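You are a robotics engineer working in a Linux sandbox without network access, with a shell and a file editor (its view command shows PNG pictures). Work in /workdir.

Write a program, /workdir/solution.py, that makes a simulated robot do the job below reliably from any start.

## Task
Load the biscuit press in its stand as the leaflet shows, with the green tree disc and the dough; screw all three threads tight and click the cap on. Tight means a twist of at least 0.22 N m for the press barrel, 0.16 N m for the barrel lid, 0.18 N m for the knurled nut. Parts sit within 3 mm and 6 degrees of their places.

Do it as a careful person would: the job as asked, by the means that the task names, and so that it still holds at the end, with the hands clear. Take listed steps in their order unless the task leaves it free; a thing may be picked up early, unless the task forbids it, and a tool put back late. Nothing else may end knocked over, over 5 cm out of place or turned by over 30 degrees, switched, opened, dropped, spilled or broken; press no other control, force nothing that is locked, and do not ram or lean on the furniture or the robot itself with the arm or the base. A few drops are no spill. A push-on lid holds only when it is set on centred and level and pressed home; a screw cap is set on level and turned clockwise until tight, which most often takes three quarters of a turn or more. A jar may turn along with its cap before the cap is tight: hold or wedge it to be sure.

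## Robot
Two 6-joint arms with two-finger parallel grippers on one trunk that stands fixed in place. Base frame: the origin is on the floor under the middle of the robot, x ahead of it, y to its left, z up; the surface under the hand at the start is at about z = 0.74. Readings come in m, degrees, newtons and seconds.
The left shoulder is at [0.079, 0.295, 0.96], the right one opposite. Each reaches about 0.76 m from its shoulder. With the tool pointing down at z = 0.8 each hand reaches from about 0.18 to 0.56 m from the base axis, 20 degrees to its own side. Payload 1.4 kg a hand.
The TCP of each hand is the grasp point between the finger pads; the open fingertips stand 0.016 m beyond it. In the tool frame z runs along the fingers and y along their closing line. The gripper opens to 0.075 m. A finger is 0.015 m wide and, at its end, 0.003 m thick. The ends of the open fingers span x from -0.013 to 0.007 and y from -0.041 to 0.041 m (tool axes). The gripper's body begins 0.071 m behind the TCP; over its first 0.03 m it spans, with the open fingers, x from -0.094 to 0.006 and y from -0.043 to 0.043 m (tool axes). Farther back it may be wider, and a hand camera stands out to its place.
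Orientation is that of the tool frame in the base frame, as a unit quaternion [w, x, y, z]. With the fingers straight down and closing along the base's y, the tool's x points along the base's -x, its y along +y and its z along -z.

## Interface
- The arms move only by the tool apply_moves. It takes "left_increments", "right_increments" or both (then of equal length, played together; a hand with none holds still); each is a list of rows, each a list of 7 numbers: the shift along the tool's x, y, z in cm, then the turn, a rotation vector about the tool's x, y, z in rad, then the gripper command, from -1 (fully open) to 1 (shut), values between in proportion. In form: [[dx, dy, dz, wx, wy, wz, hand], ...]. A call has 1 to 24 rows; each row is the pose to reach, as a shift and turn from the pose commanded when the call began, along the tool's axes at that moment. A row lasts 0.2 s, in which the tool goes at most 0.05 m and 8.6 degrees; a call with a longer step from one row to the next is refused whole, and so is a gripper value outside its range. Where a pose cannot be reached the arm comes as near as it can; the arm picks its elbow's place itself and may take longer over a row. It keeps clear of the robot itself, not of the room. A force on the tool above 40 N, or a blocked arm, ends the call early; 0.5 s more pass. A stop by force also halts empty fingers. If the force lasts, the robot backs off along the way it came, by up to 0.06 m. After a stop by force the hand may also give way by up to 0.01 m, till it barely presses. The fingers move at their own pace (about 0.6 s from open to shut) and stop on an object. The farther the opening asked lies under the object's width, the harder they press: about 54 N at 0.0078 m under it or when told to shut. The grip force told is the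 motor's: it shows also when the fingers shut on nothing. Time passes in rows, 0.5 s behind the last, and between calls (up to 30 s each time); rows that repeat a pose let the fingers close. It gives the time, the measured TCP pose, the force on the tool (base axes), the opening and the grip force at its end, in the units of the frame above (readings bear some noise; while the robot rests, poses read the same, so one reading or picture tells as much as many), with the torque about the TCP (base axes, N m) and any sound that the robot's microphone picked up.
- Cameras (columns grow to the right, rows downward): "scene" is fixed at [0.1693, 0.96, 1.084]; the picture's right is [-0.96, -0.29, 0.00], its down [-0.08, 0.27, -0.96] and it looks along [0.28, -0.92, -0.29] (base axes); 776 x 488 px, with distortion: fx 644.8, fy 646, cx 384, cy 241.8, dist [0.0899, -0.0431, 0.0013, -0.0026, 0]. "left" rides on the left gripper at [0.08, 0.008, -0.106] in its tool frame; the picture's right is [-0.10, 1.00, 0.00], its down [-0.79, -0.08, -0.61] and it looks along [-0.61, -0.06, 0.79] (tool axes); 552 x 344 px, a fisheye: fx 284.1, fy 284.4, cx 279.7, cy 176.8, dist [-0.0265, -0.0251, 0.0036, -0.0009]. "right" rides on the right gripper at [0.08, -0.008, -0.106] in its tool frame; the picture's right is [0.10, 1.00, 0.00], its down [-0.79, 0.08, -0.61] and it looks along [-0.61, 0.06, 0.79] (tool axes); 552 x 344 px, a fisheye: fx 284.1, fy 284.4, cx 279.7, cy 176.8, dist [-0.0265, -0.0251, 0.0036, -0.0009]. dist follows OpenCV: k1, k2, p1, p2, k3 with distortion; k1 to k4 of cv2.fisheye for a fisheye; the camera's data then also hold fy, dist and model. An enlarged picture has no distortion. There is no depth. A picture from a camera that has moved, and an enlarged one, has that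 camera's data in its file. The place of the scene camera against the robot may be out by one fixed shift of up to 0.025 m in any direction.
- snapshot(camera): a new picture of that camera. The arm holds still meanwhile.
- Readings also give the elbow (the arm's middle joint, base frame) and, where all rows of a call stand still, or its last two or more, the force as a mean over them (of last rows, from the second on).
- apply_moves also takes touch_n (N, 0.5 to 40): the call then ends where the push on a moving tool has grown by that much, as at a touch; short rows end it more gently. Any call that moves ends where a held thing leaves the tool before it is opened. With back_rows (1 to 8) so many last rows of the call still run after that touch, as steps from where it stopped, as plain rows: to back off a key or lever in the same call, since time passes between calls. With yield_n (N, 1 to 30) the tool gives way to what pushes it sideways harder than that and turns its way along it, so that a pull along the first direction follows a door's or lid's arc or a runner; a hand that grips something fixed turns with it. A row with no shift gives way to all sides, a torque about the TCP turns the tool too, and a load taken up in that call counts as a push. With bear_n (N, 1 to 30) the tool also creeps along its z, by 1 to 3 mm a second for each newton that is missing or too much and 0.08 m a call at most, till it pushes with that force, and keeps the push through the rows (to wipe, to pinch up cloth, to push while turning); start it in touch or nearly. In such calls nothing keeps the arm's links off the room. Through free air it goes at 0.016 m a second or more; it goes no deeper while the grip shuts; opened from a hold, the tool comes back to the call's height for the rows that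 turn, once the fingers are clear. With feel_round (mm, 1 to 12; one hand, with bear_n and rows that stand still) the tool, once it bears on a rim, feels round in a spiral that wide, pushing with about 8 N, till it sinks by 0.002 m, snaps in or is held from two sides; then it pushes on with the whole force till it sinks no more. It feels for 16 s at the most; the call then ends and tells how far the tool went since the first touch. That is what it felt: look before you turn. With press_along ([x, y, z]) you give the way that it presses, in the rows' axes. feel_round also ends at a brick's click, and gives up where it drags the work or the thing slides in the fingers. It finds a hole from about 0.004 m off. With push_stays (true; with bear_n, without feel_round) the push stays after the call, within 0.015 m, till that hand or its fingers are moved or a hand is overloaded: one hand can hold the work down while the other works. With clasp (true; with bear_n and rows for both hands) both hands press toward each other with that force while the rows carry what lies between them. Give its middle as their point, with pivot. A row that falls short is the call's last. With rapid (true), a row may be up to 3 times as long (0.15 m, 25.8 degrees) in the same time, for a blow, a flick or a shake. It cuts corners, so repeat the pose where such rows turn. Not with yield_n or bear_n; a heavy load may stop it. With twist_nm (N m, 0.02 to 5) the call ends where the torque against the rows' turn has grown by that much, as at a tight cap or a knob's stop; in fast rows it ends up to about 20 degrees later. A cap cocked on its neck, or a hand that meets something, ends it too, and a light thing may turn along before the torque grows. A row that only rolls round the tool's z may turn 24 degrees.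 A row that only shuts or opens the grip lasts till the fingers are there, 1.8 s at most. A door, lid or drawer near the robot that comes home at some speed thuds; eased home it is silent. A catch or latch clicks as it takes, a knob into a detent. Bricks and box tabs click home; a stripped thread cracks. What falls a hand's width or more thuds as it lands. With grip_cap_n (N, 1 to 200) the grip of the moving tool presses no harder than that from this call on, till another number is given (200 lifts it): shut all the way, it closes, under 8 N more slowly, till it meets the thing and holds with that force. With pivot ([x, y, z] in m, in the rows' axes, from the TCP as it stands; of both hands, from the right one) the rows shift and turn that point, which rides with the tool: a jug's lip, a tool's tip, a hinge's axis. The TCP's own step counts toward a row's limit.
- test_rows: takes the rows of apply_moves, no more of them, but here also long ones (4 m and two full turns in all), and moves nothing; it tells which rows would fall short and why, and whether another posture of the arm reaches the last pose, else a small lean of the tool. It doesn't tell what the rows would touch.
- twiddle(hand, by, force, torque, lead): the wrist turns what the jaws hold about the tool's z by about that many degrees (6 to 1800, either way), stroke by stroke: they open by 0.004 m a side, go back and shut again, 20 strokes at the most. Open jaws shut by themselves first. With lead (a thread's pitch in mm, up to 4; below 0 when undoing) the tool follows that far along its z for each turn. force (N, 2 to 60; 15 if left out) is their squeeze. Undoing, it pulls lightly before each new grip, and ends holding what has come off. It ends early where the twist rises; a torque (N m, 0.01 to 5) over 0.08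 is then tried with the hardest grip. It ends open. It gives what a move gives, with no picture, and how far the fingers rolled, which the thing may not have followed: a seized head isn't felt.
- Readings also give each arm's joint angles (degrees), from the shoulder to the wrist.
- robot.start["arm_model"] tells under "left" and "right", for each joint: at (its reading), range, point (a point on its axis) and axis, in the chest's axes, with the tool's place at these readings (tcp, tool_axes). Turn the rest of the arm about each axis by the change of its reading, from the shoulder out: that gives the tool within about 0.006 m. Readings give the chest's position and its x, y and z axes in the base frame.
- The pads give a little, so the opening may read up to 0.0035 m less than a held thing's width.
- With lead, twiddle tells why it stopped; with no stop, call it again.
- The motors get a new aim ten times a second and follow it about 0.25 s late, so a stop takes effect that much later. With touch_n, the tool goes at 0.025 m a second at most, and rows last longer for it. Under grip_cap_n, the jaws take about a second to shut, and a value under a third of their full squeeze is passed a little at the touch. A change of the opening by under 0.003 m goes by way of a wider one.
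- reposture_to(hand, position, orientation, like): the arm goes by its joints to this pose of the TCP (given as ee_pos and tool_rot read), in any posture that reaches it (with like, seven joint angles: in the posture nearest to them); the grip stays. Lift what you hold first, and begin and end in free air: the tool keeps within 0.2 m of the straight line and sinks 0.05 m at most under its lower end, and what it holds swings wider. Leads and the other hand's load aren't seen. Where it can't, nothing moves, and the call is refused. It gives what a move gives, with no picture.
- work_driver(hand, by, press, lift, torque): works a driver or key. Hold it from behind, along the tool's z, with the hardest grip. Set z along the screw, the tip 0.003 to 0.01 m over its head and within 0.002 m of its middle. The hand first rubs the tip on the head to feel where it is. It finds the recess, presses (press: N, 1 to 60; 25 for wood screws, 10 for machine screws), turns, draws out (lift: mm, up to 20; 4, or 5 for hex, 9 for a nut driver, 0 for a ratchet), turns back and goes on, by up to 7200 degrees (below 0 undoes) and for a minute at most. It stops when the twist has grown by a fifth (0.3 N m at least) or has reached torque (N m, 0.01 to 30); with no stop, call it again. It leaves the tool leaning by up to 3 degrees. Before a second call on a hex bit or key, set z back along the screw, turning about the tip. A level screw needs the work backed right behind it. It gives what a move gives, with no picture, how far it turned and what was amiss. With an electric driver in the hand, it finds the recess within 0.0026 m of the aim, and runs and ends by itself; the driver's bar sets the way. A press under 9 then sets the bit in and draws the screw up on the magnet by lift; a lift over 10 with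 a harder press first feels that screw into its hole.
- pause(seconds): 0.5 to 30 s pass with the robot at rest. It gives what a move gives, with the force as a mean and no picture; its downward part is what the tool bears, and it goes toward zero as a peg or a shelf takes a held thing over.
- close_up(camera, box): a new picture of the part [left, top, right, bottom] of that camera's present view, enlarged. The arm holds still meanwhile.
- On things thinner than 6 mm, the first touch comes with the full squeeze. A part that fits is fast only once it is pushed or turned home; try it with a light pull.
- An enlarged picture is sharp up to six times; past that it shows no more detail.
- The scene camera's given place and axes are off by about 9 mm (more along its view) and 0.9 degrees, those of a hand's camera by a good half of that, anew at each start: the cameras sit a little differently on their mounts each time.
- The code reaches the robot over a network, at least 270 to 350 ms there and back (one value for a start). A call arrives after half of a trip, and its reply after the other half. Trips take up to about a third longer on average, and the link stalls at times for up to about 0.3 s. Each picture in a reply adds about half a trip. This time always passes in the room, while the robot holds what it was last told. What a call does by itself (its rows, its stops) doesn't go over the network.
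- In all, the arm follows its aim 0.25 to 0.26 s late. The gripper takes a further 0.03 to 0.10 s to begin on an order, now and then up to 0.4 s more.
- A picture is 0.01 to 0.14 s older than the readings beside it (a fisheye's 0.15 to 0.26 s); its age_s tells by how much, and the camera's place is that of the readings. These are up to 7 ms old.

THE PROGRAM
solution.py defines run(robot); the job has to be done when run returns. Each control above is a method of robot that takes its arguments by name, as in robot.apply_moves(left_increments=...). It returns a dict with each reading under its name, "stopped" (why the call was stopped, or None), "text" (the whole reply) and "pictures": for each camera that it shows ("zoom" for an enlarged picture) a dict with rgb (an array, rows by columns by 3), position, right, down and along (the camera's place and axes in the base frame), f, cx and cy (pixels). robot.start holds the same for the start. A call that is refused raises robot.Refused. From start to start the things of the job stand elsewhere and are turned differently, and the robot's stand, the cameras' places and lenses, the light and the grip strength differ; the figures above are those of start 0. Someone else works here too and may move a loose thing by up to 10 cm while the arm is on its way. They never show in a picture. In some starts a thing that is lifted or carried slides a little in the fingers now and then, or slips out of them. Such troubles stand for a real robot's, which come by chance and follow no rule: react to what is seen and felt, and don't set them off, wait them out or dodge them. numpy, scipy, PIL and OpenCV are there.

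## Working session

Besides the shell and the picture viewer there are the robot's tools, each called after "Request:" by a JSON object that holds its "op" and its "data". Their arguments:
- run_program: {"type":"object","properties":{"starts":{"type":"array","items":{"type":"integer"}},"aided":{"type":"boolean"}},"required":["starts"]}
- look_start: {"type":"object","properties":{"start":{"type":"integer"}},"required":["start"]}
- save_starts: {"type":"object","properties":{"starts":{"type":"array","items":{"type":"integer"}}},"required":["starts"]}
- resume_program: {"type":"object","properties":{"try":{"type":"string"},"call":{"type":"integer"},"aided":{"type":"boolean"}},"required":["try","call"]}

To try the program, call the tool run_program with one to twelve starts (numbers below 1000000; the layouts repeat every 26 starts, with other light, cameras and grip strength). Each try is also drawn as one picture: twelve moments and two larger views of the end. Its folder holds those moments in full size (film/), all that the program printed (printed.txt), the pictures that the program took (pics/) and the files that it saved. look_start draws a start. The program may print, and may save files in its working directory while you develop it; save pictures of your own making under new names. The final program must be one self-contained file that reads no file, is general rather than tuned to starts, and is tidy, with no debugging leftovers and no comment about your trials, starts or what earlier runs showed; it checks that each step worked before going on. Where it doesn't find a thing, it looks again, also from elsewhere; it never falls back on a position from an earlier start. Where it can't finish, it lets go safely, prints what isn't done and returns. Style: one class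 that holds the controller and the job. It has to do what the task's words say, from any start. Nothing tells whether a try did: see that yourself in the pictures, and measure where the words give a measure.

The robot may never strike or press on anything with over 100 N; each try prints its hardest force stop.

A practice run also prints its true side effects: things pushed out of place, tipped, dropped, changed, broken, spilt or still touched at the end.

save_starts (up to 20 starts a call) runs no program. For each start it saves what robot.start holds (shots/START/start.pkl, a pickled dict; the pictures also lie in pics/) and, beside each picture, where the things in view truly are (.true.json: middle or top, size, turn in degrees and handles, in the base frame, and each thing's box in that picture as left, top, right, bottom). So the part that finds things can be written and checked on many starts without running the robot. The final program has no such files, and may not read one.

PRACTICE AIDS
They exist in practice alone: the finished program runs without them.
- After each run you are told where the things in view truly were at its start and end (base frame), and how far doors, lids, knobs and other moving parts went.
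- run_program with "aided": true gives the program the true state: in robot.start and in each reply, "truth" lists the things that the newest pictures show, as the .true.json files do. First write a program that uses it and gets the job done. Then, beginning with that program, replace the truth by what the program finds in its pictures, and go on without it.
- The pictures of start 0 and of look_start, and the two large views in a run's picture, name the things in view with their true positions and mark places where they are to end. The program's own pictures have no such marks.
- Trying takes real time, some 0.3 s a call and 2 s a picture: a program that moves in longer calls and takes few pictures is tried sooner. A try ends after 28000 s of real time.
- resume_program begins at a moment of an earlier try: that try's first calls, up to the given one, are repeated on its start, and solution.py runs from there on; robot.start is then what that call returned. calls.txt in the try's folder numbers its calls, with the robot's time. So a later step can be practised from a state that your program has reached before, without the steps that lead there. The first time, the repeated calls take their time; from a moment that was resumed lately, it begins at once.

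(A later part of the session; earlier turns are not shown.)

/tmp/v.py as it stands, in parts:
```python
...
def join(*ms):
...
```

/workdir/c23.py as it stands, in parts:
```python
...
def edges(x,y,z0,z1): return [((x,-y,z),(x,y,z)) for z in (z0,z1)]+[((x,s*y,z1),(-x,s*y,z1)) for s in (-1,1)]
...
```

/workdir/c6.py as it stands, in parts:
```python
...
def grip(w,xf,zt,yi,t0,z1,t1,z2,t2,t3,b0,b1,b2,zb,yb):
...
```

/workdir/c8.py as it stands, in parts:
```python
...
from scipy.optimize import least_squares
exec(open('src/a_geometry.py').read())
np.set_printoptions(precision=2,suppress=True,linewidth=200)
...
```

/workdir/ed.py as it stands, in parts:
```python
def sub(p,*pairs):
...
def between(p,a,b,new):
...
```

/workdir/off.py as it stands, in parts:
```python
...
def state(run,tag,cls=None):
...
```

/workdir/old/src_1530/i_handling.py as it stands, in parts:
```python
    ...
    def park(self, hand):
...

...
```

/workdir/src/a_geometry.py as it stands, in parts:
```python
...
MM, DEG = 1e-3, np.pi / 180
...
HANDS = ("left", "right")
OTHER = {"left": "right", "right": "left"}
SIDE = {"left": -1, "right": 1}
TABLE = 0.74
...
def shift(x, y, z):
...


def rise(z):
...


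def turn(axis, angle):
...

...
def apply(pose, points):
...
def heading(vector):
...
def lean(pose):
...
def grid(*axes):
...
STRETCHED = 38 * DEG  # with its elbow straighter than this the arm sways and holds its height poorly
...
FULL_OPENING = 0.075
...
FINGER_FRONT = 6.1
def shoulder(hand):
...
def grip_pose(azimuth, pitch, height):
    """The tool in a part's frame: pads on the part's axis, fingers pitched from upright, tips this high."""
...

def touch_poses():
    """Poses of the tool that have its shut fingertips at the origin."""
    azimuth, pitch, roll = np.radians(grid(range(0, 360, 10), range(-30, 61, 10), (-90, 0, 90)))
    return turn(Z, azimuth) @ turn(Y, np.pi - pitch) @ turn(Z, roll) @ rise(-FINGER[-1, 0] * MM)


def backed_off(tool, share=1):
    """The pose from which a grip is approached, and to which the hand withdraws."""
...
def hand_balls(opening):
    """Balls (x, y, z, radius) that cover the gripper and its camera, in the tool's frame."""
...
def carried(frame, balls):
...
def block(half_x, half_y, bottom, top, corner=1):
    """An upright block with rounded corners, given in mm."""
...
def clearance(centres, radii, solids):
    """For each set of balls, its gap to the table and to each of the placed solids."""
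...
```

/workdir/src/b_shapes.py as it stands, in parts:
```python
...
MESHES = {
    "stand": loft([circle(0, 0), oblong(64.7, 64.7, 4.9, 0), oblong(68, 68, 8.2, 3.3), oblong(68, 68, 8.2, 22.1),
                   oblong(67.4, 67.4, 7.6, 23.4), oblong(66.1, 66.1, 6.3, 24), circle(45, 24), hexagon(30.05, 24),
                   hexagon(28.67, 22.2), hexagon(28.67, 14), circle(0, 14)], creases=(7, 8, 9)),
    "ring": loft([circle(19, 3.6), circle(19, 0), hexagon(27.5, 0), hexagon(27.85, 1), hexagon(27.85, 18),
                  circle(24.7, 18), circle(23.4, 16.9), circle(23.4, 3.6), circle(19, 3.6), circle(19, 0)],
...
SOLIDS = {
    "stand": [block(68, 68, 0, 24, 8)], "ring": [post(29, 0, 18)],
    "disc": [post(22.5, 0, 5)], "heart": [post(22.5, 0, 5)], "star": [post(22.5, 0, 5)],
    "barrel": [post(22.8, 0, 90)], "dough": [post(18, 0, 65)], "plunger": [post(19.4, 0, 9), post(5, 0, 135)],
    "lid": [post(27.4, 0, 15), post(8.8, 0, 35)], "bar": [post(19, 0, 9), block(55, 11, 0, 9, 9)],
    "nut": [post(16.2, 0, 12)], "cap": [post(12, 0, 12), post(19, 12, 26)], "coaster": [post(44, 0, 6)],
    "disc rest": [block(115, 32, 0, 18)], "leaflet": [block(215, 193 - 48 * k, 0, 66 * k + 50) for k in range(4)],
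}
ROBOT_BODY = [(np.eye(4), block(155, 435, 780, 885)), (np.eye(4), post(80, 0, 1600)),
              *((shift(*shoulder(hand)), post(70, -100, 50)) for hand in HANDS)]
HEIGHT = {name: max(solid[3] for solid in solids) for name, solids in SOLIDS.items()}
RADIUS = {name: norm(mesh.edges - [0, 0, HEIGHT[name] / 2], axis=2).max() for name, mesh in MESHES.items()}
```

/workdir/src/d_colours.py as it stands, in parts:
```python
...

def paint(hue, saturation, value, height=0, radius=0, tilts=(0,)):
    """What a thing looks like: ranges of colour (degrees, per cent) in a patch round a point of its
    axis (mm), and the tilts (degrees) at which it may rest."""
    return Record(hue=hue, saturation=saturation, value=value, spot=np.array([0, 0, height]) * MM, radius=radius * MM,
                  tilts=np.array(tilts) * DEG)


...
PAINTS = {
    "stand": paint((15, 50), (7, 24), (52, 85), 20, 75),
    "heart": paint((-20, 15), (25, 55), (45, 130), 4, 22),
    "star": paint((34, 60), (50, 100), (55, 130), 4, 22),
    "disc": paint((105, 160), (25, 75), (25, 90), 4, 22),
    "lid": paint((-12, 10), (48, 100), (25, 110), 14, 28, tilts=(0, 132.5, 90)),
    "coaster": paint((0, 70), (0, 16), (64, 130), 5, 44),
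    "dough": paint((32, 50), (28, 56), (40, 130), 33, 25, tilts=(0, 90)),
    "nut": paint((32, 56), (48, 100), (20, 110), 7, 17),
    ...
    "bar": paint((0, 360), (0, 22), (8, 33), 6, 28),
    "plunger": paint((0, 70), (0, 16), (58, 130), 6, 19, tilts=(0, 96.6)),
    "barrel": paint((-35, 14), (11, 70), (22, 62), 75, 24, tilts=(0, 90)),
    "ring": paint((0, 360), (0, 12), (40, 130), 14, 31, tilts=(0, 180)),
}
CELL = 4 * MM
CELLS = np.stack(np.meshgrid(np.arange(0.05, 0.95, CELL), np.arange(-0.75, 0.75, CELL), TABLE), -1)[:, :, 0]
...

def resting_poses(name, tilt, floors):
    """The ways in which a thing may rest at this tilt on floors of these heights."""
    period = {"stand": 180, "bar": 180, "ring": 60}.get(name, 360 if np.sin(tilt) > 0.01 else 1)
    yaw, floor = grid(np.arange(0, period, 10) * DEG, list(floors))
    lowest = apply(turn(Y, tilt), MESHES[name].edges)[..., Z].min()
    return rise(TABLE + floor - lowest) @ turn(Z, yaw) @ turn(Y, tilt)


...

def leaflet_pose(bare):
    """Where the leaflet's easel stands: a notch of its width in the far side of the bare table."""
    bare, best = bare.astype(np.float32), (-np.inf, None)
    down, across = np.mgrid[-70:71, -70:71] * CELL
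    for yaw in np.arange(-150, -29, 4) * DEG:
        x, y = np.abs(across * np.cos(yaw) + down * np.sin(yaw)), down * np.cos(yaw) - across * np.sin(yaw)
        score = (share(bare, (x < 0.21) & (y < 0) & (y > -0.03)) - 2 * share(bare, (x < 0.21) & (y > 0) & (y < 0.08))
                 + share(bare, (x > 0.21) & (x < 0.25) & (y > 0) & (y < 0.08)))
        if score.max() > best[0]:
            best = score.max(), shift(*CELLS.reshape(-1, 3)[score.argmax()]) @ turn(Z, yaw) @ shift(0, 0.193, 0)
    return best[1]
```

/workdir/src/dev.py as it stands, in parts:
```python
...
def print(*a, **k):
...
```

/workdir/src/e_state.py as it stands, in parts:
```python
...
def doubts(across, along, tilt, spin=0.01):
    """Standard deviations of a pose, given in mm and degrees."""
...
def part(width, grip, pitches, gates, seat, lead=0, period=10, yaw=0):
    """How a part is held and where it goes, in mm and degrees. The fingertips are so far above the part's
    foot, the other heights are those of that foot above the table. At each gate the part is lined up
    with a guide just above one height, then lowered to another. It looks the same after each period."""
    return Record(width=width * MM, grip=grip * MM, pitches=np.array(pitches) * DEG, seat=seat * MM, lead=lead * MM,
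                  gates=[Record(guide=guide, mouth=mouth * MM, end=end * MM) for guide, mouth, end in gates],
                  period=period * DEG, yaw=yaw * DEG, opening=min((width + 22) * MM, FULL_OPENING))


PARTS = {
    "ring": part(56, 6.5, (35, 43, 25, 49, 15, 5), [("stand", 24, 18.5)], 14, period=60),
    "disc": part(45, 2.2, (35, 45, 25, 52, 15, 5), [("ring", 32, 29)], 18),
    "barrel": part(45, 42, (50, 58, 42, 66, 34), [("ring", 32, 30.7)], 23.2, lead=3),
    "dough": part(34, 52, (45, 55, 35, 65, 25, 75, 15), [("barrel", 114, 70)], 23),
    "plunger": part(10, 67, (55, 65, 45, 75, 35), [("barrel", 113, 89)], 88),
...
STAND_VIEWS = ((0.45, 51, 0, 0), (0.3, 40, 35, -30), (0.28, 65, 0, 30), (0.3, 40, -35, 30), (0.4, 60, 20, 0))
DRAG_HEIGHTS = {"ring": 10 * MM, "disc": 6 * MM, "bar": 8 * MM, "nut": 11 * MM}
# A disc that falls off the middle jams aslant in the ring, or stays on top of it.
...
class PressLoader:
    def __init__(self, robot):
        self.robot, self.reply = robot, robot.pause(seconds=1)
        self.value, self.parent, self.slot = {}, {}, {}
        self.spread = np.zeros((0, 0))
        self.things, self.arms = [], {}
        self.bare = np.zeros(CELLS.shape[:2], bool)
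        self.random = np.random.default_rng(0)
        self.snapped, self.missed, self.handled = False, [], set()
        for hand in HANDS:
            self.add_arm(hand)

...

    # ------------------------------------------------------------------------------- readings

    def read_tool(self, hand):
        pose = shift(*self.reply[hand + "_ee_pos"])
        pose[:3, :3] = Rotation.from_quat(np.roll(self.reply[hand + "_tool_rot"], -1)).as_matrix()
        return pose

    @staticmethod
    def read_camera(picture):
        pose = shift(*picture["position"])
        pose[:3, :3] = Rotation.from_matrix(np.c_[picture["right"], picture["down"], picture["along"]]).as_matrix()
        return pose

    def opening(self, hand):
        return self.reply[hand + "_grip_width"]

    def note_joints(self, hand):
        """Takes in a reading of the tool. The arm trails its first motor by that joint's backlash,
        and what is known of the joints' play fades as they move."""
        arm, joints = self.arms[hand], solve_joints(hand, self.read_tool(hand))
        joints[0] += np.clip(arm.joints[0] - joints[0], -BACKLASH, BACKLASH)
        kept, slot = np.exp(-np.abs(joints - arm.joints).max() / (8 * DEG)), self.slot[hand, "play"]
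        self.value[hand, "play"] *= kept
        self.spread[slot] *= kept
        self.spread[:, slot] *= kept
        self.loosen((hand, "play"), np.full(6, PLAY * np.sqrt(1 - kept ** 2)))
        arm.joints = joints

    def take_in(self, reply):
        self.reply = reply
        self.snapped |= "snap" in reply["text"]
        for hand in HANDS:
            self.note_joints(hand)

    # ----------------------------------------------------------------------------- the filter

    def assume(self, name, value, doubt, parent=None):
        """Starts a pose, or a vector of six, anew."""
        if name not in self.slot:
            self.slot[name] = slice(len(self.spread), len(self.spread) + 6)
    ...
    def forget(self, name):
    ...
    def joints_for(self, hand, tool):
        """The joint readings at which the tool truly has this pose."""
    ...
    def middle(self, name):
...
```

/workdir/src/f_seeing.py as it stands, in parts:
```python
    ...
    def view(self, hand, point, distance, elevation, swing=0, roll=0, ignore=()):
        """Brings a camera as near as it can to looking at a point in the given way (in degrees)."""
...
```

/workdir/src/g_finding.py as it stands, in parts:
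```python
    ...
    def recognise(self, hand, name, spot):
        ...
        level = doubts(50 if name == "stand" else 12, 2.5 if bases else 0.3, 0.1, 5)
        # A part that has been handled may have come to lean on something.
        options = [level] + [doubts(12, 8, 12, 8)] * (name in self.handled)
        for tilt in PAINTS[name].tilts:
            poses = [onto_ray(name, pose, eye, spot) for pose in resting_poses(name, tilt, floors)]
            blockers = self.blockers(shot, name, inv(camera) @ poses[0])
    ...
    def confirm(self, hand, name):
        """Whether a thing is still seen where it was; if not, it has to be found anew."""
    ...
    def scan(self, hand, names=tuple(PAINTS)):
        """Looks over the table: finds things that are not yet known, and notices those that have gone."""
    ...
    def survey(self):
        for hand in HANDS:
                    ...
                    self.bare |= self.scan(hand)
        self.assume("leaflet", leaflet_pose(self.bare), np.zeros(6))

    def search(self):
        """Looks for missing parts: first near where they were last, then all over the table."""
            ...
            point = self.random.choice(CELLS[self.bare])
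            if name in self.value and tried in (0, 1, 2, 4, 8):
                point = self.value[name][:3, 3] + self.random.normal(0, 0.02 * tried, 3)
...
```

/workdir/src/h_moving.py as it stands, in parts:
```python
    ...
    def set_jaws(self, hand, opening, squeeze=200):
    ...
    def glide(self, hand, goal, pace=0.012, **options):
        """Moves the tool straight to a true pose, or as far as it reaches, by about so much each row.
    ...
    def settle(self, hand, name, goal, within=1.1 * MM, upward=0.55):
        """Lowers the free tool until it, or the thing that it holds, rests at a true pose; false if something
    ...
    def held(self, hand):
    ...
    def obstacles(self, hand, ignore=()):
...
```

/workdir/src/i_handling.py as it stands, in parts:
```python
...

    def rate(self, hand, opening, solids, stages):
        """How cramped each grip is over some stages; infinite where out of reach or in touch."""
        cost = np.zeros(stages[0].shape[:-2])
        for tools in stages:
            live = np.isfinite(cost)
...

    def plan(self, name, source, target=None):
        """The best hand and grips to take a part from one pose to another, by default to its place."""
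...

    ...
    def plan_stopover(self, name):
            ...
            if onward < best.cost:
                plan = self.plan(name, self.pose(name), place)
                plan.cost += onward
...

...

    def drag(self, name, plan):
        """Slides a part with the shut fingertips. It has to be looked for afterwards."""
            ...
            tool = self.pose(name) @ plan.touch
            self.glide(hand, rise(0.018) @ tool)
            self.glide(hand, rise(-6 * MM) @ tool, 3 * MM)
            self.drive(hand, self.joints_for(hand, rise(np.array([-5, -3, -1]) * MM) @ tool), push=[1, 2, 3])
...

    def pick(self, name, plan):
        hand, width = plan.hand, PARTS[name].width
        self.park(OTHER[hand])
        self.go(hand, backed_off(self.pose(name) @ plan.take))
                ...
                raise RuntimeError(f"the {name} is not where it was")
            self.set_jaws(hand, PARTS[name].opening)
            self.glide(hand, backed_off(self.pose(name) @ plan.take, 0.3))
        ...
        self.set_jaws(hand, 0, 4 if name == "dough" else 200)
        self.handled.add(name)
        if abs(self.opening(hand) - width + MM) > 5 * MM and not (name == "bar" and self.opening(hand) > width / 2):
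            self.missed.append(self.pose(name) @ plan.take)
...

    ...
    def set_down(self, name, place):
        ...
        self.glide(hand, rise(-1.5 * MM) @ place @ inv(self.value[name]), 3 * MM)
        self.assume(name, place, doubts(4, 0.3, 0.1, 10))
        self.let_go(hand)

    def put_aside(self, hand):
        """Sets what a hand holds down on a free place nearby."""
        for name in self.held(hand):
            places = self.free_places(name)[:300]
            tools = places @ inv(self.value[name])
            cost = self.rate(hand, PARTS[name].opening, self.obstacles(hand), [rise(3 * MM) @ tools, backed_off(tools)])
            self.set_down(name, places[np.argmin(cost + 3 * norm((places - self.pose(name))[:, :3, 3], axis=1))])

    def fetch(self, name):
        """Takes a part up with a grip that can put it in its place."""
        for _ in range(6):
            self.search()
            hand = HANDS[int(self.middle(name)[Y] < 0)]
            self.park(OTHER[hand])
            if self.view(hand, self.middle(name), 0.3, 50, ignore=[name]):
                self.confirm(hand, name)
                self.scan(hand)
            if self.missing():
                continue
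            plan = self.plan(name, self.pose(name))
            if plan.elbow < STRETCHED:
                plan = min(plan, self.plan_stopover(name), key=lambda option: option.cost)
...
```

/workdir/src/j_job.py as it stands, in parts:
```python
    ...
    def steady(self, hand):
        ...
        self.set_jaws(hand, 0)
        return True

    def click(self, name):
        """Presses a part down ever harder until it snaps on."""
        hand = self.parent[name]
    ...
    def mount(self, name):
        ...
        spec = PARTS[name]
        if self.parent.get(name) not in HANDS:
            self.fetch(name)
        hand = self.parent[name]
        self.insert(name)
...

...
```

View /workdir/v/a.png

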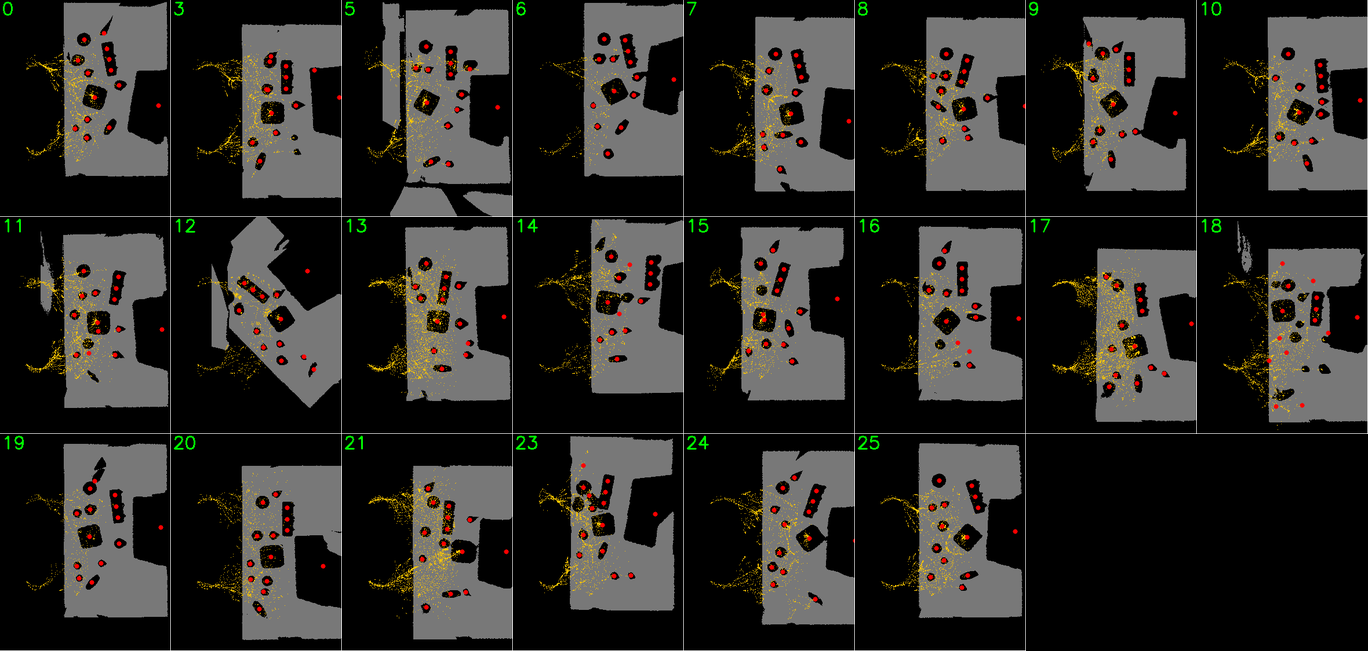

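```bash
cd /workdir && cp -r src old/src_2350 && cat > /tmp/e.py <<'E'
from ed import *
# walls
sub('src/b_shapes.py',('''for k in range(4)],
}''','''for k in range(4)],
    "left wall": [block(100, 1500, 0, 1000)], "right wall": [block(100, 1500, 0, 1000)],
}'''))
sub('src/d_colours.py',('def leaflet_pose(','''def table_cells(bare, places):
    """The cells of the table: the widest stretch of those that are bare or near these places of things."""
    cells = bare | (norm(CELLS[..., None, :2] - places[:, :2], axis=-1).min(-1) < 0.07)
    labels = cv2.connectedComponents(cv2.morphologyEx(cells.astype(np.uint8), cv2.MORPH_OPEN, np.ones((13, 13))))[1]
    return labels == np.bincount(labels[labels > 0]).argmax()


def wall_pose(table, hand):
    """Where a wall may stand at the table's end on one side."""
    points = CELLS[table]
    way = np.append(max(np.diff(cv2.boxPoints(cv2.minAreaRect(np.float32(points[:, :2]))), axis=0), key=norm), 0)
    way *= np.copysign(1 / norm(way), -SIDE[hand] * way[Y])
    return turn(Z, heading(way)) @ shift(max((points @ way).max(), shoulder(hand) @ way + 0.24) + 0.1, 0, TABLE)


def leaflet_pose('''),
('''def paint(hue, saturation, value, height=0, radius=0, tilts=(0,)):
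    """What a thing looks like: ranges of colour (degrees, per cent) in a patch round a point of its
    axis (mm), and the tilts (degrees) at which it may rest."""
    return Record(hue=hue, saturation=saturation, value=value, spot=np.array([0, 0, height]) * MM, radius=radius * MM,
                  tilts=np.array(tilts) * DEG)
''','''def paint(hue, saturation, value, height=0, radius=0, tilts=(0,), leans=()):
    """What a thing looks like: ranges of colour (degrees, per cent) in a patch round a point of its
    axis (mm), the tilts (degrees) at which it may rest and those at which it may end after a fall."""
    return Record(hue=hue, saturation=saturation, value=value, spot=np.array([0, 0, height]) * MM, radius=radius * MM,
                  tilts=np.radians(tilts), fallen=np.radians(tilts + leans))
'''),
('33, 25, tilts=(0, 90))','33, 25, tilts=(0, 90), leans=(65,))'),
('tilts=(0, 96.6))','tilts=(0, 96.6), leans=(80, 107))'),
('75, 24, tilts=(0, 90))','75, 24, tilts=(0, 90), leans=(35, 70, 108))'),
('14, 31, tilts=(0, 180))','14, 31, tilts=(0, 180), leans=(90,))'),
('''    lowest = apply(turn(Y, tilt), MESHES[name].edges)[..., Z].min()
    return rise(TABLE + floor - lowest) @ turn(Z, yaw) @ turn(Y, tilt)
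''','''    return rise(TABLE + floor) @ turn(Z, yaw) @ grounded(name, turn(Y, tilt) @ turn(Z, 30 * DEG))
'''),
('def resting_poses(','''def grounded(name, pose):
    """A pose moved so that the thing's middle is above the origin and its lowest point level with it."""
    x, y, _ = apply(pose, [0, 0, HEIGHT[name] / 2])
    return shift(-x, -y, -apply(pose, MESHES[name].edges)[..., Z].min()) @ pose


def resting_poses('''))
sub('src/g_finding.py',('''        self.assume("leaflet", leaflet_pose(self.bare), np.zeros(6))
''','''        table = table_cells(self.bare, np.array([self.middle(name) for name in self.things]))
        self.bare &= table
        self.assume("leaflet", leaflet_pose(self.bare), np.zeros(6))
        for hand in HANDS:
            self.assume(hand + " wall", wall_pose(table, hand), np.zeros(6))
'''),
('''        # A part that has been handled may have come to lean on something.
        options = [level] + [doubts(12, 8, 12, 8)] * (name in self.handled)
        for tilt in PAINTS[name].tilts:
''','''        # A part that was lost on the way may have come to lean on something.
        lost = name in self.known and name in PARTS
        options = [level] + [doubts(12, 8, 12, 8)] * lost
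        for tilt in PAINTS[name].fallen if lost else PAINTS[name].tilts:
'''),
('''0.38):
            return True
        self.forget(name)
''','''0.38):
            self.known.add(name)
            return True
        self.forget(name)
'''),
('if name in self.value and tried in','if name in self.known and tried in'))
sub('src/e_state.py',('self.missed, self.handled =','self.missed, self.known ='),
(''' yaw=yaw * DEG, opening=min((width + 22) * MM, FULL_OPENING))''',''' yaw=yaw * DEG)'''),
('''DRAG_HEIGHTS =''','''# Widths and fingertip heights (mm) for turning a fallen part; a height below 0 is that of a grip from underneath.
TURNING_GRIPS = {"ring": (56, 6.5, -6.5), "barrel": (45, 42, 72), "plunger": (10, 67, 112), "lid": (54.7, 3, -21),
                 "cap": (38, 10.5, -3.5)}
# Tilts (degrees) at which a part may be let go on its way upright, and the tilts at which it then comes to rest.
HALFWAY = {"ring": (90, 90), "barrel": (90, 90), "dough": (90, 90), "plunger": (96.6, 96.6), "lid": (36, 0),
           "cap": (84, 90)}
DRAG_HEIGHTS ='''))
sub('src/j_job.py',('self.handled','self.known'),('''        if self.parent.get(name) not in HANDS:
            self.fetch(name)
''','''        self.fetch(name)
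'''))
sub('src/a_geometry.py',('''    """Poses of the tool that have its shut fingertips at the origin."""
    azimuth, pitch, roll = np.radians(grid(range(0, 360, 10), range(-30, 61, 10), (-90, 0, 90)))
''','''    """Poses of the tool, at these pitches and rolls in degrees, that have its shut fingertips at the origin."""
    azimuth, pitch, roll = np.radians(grid(range(0, 360, 10), pitches, rolls))
'''),('def touch_poses():','def touch_poses(pitches, rolls):'))
between('src/i_handling.py','    @staticmethod\n    def grips','    def rate(','''    @staticmethod
    def grips(name, final):
        """Tool poses in a part's frame, by symmetry and kind of grip, and what each kind costs. Final
        grips can put the part in its place; the others only move or turn it on the table."""
        spec = PARTS[name]
        width, heights, pitches, shallows = spec.width, [spec.grip], spec.pitches, [0]
        sides, outs = (np.radians([0, -13, 13, -26, 26]), [0] if final else [0, -0.044]) if name == "bar" else ([0], [0])
        if not final:
            pitches = np.radians([35, 45, 25, 51, 54, 15, 56, 57.5, 58.5, 0, -15, -30, -45, 68, 80, 90, -60, -75])
            shallows = [0, 4 * MM, 8 * MM]
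            if name in TURNING_GRIPS:
                width, *heights = np.array(TURNING_GRIPS[name]) * MM
        rank, height, side, out, shallow = grid(range(len(pitches)), heights, sides, outs, shallows)
        kinds = shift(out, 0, 0) @ grip_pose(side, pitches[rank], np.abs(height)) @ rise(-shallow)
        symmetries, over = turn(Z, np.arange(0, 6.2, spec.period)), rise(HEIGHT[name]) @ turn(X, np.pi)
        kinds[height < 0] = over @ kinds[height < 0]
        if name == "dough":
            symmetries = np.r_[symmetries, symmetries @ over]
        opening = min(width + 0.022, FULL_OPENING)
        balls, solids = hand_balls(opening), [(np.eye(4), solid) for solid in SOLIDS[name]]
        fits = clearance(carried(kinds, balls), balls[:, 3], solids)[:, 1:].min(1) > MM
        fits &= (shallow < 6 * MM) | (np.abs(pitches[rank]) < 59 * DEG)
        costs = 0.3 * np.minimum(rank, 10) + np.abs(side) - 40 * out + 700 * shallow
        return Record(poses=symmetries[:, None] @ kinds[fits], costs=costs[fits], width=width, opening=opening)

''')
sub('src/i_handling.py',('''        cost = np.zeros(stages[0].shape[:-2])
''','''        cost = np.where(carried(stages[0], hand_balls(opening)[::5])[..., Z].min(-1) > TABLE, 0, np.inf)
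'''),('''        self.handled.add(name)
''',''),
('''        hand, width = plan.hand, PARTS[name].width
''','''        hand, width = plan.hand, plan.grips.width
'''),('self.set_jaws(hand, PARTS[name].opening)','self.set_jaws(hand, plan.grips.opening)'))
between('src/i_handling.py','    def plan(self','    def drag(self','''    def rate_grips(self, name, pose, grips, lift=0.04):
        """What it costs to take or leave a part at a pose, by hand, symmetry and kind of grip."""
        tools, solids = pose @ grips.poses, self.solids([name])
        return np.array([self.rate(hand, grips.opening, solids, [tools, backed_off(tools), rise(lift) @ tools])
                         for hand in HANDS])

    def choose(self, source, grips, take, put, target=None):
        """The best hand and grips to move a part, from the costs of taking and of leaving it."""
        cost = take.min(1) + put.min(1) + grips.costs
        side, kind = np.unravel_index(cost.argmin(), cost.shape)
        take, put = (grips.poses[costs[side, :, kind].argmin(), kind] for costs in (take, put))
        elbow = self.joints_for(HANDS[side], source @ take)[2] if cost.min() < np.inf else 0
        return Record(cost=cost.min(), hand=HANDS[side], grips=grips, take=take, put=put, target=target, elbow=elbow)

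    def plan(self, name, source):
        """A plan to bring a part from a pose to its place."""
        spec, grips = PARTS[name], self.grips(name, True)
        place = self.pose("stand") @ turn(Z, spec.yaw) @ rise(spec.gates[-1].end + 2 * MM)
        put = self.rate_grips(name, place, grips, spec.gates[0].mouth - spec.gates[-1].end + 0.012)
        return self.choose(source, grips, self.rate_grips(name, source, grips), put)

    def free_places(self, name):
        """Level poses on bare table with room around for a part, in no order."""
        reach = int((RADIUS[name] + 0.02) / CELL)
        points = CELLS[cv2.erode(self.bare.astype(np.uint8), np.ones((2 * reach,) * 2)) > 0]
        nearest = np.minimum(*(norm((points - shoulder(hand))[:, :2], axis=1) for hand in HANDS))
        room = clearance(points[:, None], 0, self.solids([name]))[:, 1:].min(1)
        points = self.random.permutation(points[(nearest > 0.25) & (nearest < 0.55) & (room > 0.08)])
        return shift(*points.T) @ turn(Z, self.random.uniform(0, 2 * np.pi, len(points)))

    def plan_stopover(self, name):
        """A plan to set a part down where it can be gripped anew: for its place or, if it has to be turned
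        further, for one more stopover."""
        source, grips, spots = self.pose(name), self.grips(name, False), self.free_places(name)
        places = rests = spots[:30]
        if lean(source) > 40 * DEG and name in HALFWAY:
            places, rests = (np.r_[places, spots[-60:] @ grounded(name, turn(Y, tilt * DEG))] for tilt in HALFWAY[name])
        puts = np.array([self.rate_grips(name, rise(2 * MM) @ place, grips) for place in places])
        onward, stops = np.array([self.plan(name, rest).cost for rest in rests]), puts.min(2)
        onward = np.minimum(onward, ((stops[:, None] + stops + grips.costs).min((2, 3)) + onward).min(1) + 5)
        take = self.rate_grips(name, source, grips)
        return min((self.choose(source, grips, take, put + cost, place) for put, cost, place in zip(puts, onward, places)),
                   key=lambda plan: plan.cost)

    def plan_drag(self, name):
        """A plan to slide a flat part over the table, to where there is room and reach to grip it."""
        pose, solids, best = self.pose(name), self.solids([name]), Record(cost=np.inf, elbow=0)
        tools = shift(*apply(pose, [0, 0, DRAG_HEIGHTS[name]])) @ touch_poses(range(-30, 61, 10), (-90, 0, 90))
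        starts = {hand: self.rate(hand, 0, solids, [tools, backed_off(tools)]) for hand in HANDS}
        rim, grips = apply(pose, MESHES[name].edges[::7, 0]), self.grips(name, False)
        room = min(5 * MM, clearance(rim, 0, solids)[1:].min() - MM)
        for length, direction in product((0.04, 0.07), np.arange(0, 360, 20) * DEG):
            ways = shift(*np.outer([np.cos(direction), np.sin(direction), 0], [length / 2, length]))
            if (clearance(rim + ways[:, None, :3, 3], 0, solids)[:, 1:].min() < room
                    or norm((CELLS[self.bare] - (ways[1] @ pose)[:3, 3])[:, :2], axis=1).min() > 0.015):
                continue
            onward = min(self.rate(hand, grips.opening, solids, [ways[1] @ pose @ grips.poses[:, ::3]]).min()
                         for hand in HANDS)
            for hand in HANDS:
                k = np.argsort(starts[hand])[:30]
                half, whole = ways[:, None] @ tools[k]
                cost = 3 * onward + starts[hand][k] + self.rate(hand, 0, solids, [half, whole, backed_off(whole)])
                if cost.min() < best.cost:
                    tool = tools[k[cost.argmin()]]
                    best = Record(cost=cost.min(), hand=hand, touch=inv(pose) @ tool, way=ways[1],
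                                  elbow=self.joints_for(hand, tool)[2])
        return best

    def plan_unjam(self):
        """A plan to slide the disc, which stands aslant in the ring, up onto the rim where it can be gripped.
        Until its high edge is over the rim, a touch near the low edge levers that up."""
        pose, solids = self.pose("disc"), self.solids(["disc", "ring", "stand"])
        uphill = -pose[:3, Z] * [1, 1, 0] / np.sin(lean(pose))
        way, ahead = apply(self.pose("ring"), [0, 0, HEIGHT["ring"]]) + 0.022 * uphill - pose[:3, 3], 4 * MM
        if way @ uphill > 0.015:
            way, ahead = 0.01 * uphill, -0.013
        point = apply(pose, [0, 0, 6 * MM]) + ahead * (uphill + [0, 0, np.tan(lean(pose))])
        tools = shift(*point) @ touch_poses((20, 30, 40), [0]) @ shift(-FINGER_FRONT * MM, 0, 0)
        costs = {hand: self.rate(hand, 0, solids, [tools, backed_off(tools)]) - lean(tools) for hand in HANDS}
        hand = min(HANDS, key=lambda side: costs[side].min())
        return Record(hand=hand, touch=inv(pose) @ tools[costs[hand].argmin()], way=shift(*way))

''')
sub('src/i_handling.py',('''            self.glide(hand, rise(0.018) @ tool)
''','''            self.glide(hand, rise(0.022) @ tool)
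            self.settle(hand, hand, rise(0.016) @ tool, 2 * MM)
'''),
('''        self.assume(name, place, doubts(4, 0.3, 0.1, 10))
''','''        self.assume(name, place, doubts(4, 0.3, 0.1, 10))
        if lean(place) > 10 * DEG:
            self.forget(name)
'''))
between('src/i_handling.py','    def put_aside(','            plan = self.plan(name, self.pose','''    def put_aside(self, hand):
        """Sets what a hand holds down on a free place nearby: upright if it can, else as it is held."""
        for name in self.held(hand):
            spots, opening = self.free_places(name)[:300], self.opening(hand) + 0.018
            places = np.r_[spots, spots @ grounded(name, self.pose(name))]
            tools = places @ inv(self.value[name])
            cost = self.rate(hand, opening, self.obstacles(hand), [rise(3 * MM) @ tools, backed_off(tools)])
            cost += 3 * norm((places - self.pose(name))[:, :3, 3], axis=1) + np.repeat([0, 20], len(spots))
            self.set_down(name, places[cost.argmin()])

    def fetch(self, name):
        """Takes a part up with a grip that can put it in its place."""
        for _ in range(6):
            self.search()
            hand = HANDS[int(self.middle(name)[Y] < 0)]
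            self.park(OTHER[hand])
            if self.view(hand, self.middle(name), 0.3, 50, ignore=[name]):
                self.confirm(hand, name)
                self.scan(hand)
                self.search()
''')
E
PYTHONPATH=. python3 /tmp/e.py; grep -n 'opening\b' src/*.py | grep 'PARTS\|spec'; cat > c59.py <<'E'
from off import *
seen={}
for f in sorted(glob.glob('runs/04[5-7]_*/state_ring.pkl')): seen[int(f.split('start')[1].split('/')[0])%26]=f.split('/')[1]
rng=np.random.default_rng(int(sys.argv[1]))
def prep(run,tag):
    d=state(run,tag);t=table_cells(d.bare,np.array([d.middle(n) for n in d.things if n!='leaflet']));d.bare&=t
    for h in HANDS: d.assume(h+' wall',wall_pose(t,h),np.zeros(6))
    return d
if __name__=='__main__':
  for L,run in sorted(seen.items())[int(sys.argv[1])::2][:4]:
    for name,tilt in (('ring',180),('barrel',90),('plunger',96.6),('lid',132.5),('cap',180),('cap',64),('dough',90)):
        try: d=prep(run,name)
        except FileNotFoundError: continue
        for _ in range(100):
            p=d.pose('stand')[:3,3]+rng.normal(0,.13,3)*[1,1,0]
            if p[0]>.27 and p[0]<.62 and clearance(p[None],RADIUS[name],d.solids([name]))[1:].min()>0: break
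        d.value[name]=shift(*p)@turn(Z,rng.uniform(0,6.3))@grounded(name,turn(Y,tilt*DEG));out=[];t0=time.time()
        for k in range(4):
            pl=d.plan(name,d.pose(name))
            if pl.elbow<STRETCHED: pl=min(pl,d.plan_stopover(name),key=lambda o:o.cost)
            out.append('%s c%.0f p%.0f'%(pl.hand[0],pl.cost,180-lean(pl.put)/DEG)+('' if pl.target is None else ' ->%.0f'%(lean(pl.target)/DEG)))
            if pl.cost==np.inf or pl.target is None: break
            T=pl.target
            if lean(T)>.1: T=shift(*apply(T,[0,0,HEIGHT[name]/2])[:2],TABLE)@turn(Z,heading(T[:,Z]))@grounded(name,turn(Y,HALFWAY[name][1]*DEG)@turn(Z,30*DEG))
            d.value[name]=T
        print(L,name,tilt,p[:2],'%.0fs'%(time.time()-t0),' | '.join(out),[(d.pose(h+' wall')[:2,3]).round(2) for h in HANDS] if name=='ring' else '',flush=True)
E
export OMP_NUM_THREADS=1 OPENBLAS_NUM_THREADS=1; timeout 570 python3 c59.py 1 > /tmp/b.txt 2>&1 & timeout 570 python3 c59.py 0; wait; cat /tmp/b.txt
```

```text
0 ring 180 [ 0.6  -0.01] 43s r c11 p126 ->90 | r c10 p90 ->90 | r c8 p56 ->90 | r c9 p90 ->90 [array([-0.  ,  0.83]), array([ 0.  , -0.64])]
0 barrel 90 [0.61 0.33] 23s l c7 p90 ->90 | l c1 p58 
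0 plunger 96.6 [0.39 0.28] 0s l c4 p55 
0 lid 132.5 [ 0.55 -0.  ] 21s l cinf p52 
0 cap 180 [0.34 0.2 ] 18s r c6 p129 ->84 | r c1 p52 
0 cap 64 [ 0.28 -0.09] 0s r c1 p52 
0 dough 90 [ 0.59 -0.02] 20s r c5 p45 ->0 | r c0 p45 
5 ring 180 [0.39 0.18] 44s r c6 p135 ->90 | r c7 p56 ->90 | r c7 p56 ->90 | r c7 p56 ->90 [array([-0.01,  0.77]), array([ 0.01, -0.64])]
5 barrel 90 [0.48 0.02] 0s r c5 p66 
5 plunger 96.6 [0.4  0.21] 24s l c9 p90 ->97 | r c2 p65 
5 lid 132.5 [0.51 0.09] 21s l cinf p52 
5 cap 180 [0.49 0.  ] 18s r c6 p129 ->84 | r c1 p52 
5 cap 64 [0.57 0.16] 17s l c6 p105 ->84 | r c1 p52 
5 dough 90 [0.47 0.09] 21s r c8 p90 ->90 | r c2 p55 
7 ring 180 [0.32 0.1 ] 41s r c6 p135 ->90 | r c9 p90 ->90 | r c8 p90 ->90 | l c8 p56 ->90 [array([0.  , 0.73]), array([ 0.  , -0.67])]
7 barrel 90 [0.45 0.15] 21s l c4 p45 ->0 | l c0 p50 
7 plunger 96.6 [0.3  0.06] 17s r c11 p90 ->97 | r c3 p75 
7 lid 132.5 [ 0.34 -0.1 ] 18s r c6 p90 ->36 | l c1 p52 
7 cap 180 [ 0.44 -0.15] 16s r c7 p129 ->84 | r c3 p52 
7 cap 64 [0.44 0.14] 0s r c5 p45 
7 dough 90 [0.32 0.12] 0s l c2 p65 
9 ring 180 [0.33 0.14] 36s l c15 p129 ->90 | r c9 p75 ->90 | r c8 p56 ->90 | r c9 p56 ->0 [array([-0.  ,  0.72]), array([ 0.  , -0.67])]
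9 barrel 90 [ 0.47 -0.1 ] 0s l c6 p66 
9 plunger 96.6 [ 0.41 -0.13] 0s r c2 p65 
9 lid 132.5 [0.46 0.1 ] 19s l c11 p75 ->36 | r c1 p52 
9 cap 180 [0.31 0.19] 16s r c6 p129 ->84 | r c1 p52 
9 cap 64 [ 0.4  -0.07] 17s r c7 p90 ->84 | r c2 p52 
9 dough 90 [ 0.32 -0.09] 0s r c6 p55 
3 ring 180 [0.51 0.07] 43s r c22 p145 ->90 | r c11 p68 ->90 | r c8 p60 ->90 | l c7 p124 ->90 [array([0.  , 0.68]), array([ 0.  , -0.72])]
3 barrel 90 [ 0.32 -0.08] 0s r c2 p58 
3 plunger 96.6 [ 0.27 -0.05] 0s r c3 p75 
3 lid 132.5 [ 0.49 -0.24] 21s l cinf p52 
3 cap 180 [ 0.55 -0.11] 17s r c15 p135 ->84 | l c2 p52 
3 cap 64 [0.28 0.01] 0s l c1 p52 
3 dough 90 [0.3  0.04] 0s l c3 p75 
6 ring 180 [ 0.43 -0.01] 42s r c6 p129 ->90 | r c8 p124 ->90 | r c8 p56 ->90 | r c8 p56 ->90 [array([0.  , 0.83]), array([ 0.  , -0.64])]
6 barrel 90 [0.33 0.31] 21s l c7 p75 ->90 | l c3 p58 
8 ring 180 [ 0.4  -0.05] 30s r c8 p126 ->90 | r c10 p105 ->90 | r c9 p56 ->0 | r c3 p35 [array([0.  , 0.73]), array([ 0.  , -0.67])]
8 barrel 90 [ 0.54 -0.28] 0s r c1 p50 
8 plunger 96.6 [ 0.37 -0.1 ] 0s r c3 p75 
8 lid 132.5 [0.31 0.14] 20s l cinf p52 
8 cap 180 [0.38 0.24] 17s r c6 p129 ->84 | r c1 p52 
8 cap 64 [ 0.57 -0.09] 16s l cinf p45 
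8 dough 90 [ 0.45 -0.17] 0s r c5 p75 
10 ring 180 [0.38 0.02] 41s r c15 p135 ->90 | r c8 p90 ->90 | r c7 p56 ->90 | r c7 p56 ->90 [array([0.  , 0.73]), array([ 0.  , -0.67])]
10 barrel 90 [0.29 0.07] 23s r c6 p75 ->90 | r c1 p50 
10 plunger 96.6 [0.28 0.06] 0s l c3 p75 
10 lid 132.5 [0.38 0.06] 19s l c6 p75 ->36 | r c1 p52 
10 cap 180 [0.36 0.05] 17s r c6 p126 ->84 | r c2 p52 
10 cap 64 [ 0.48 -0.2 ] 0s r c3 p45 
10 dough 90 [ 0.59 -0.14] 17s r c6 p60 ->0 | r c0 p45 
```

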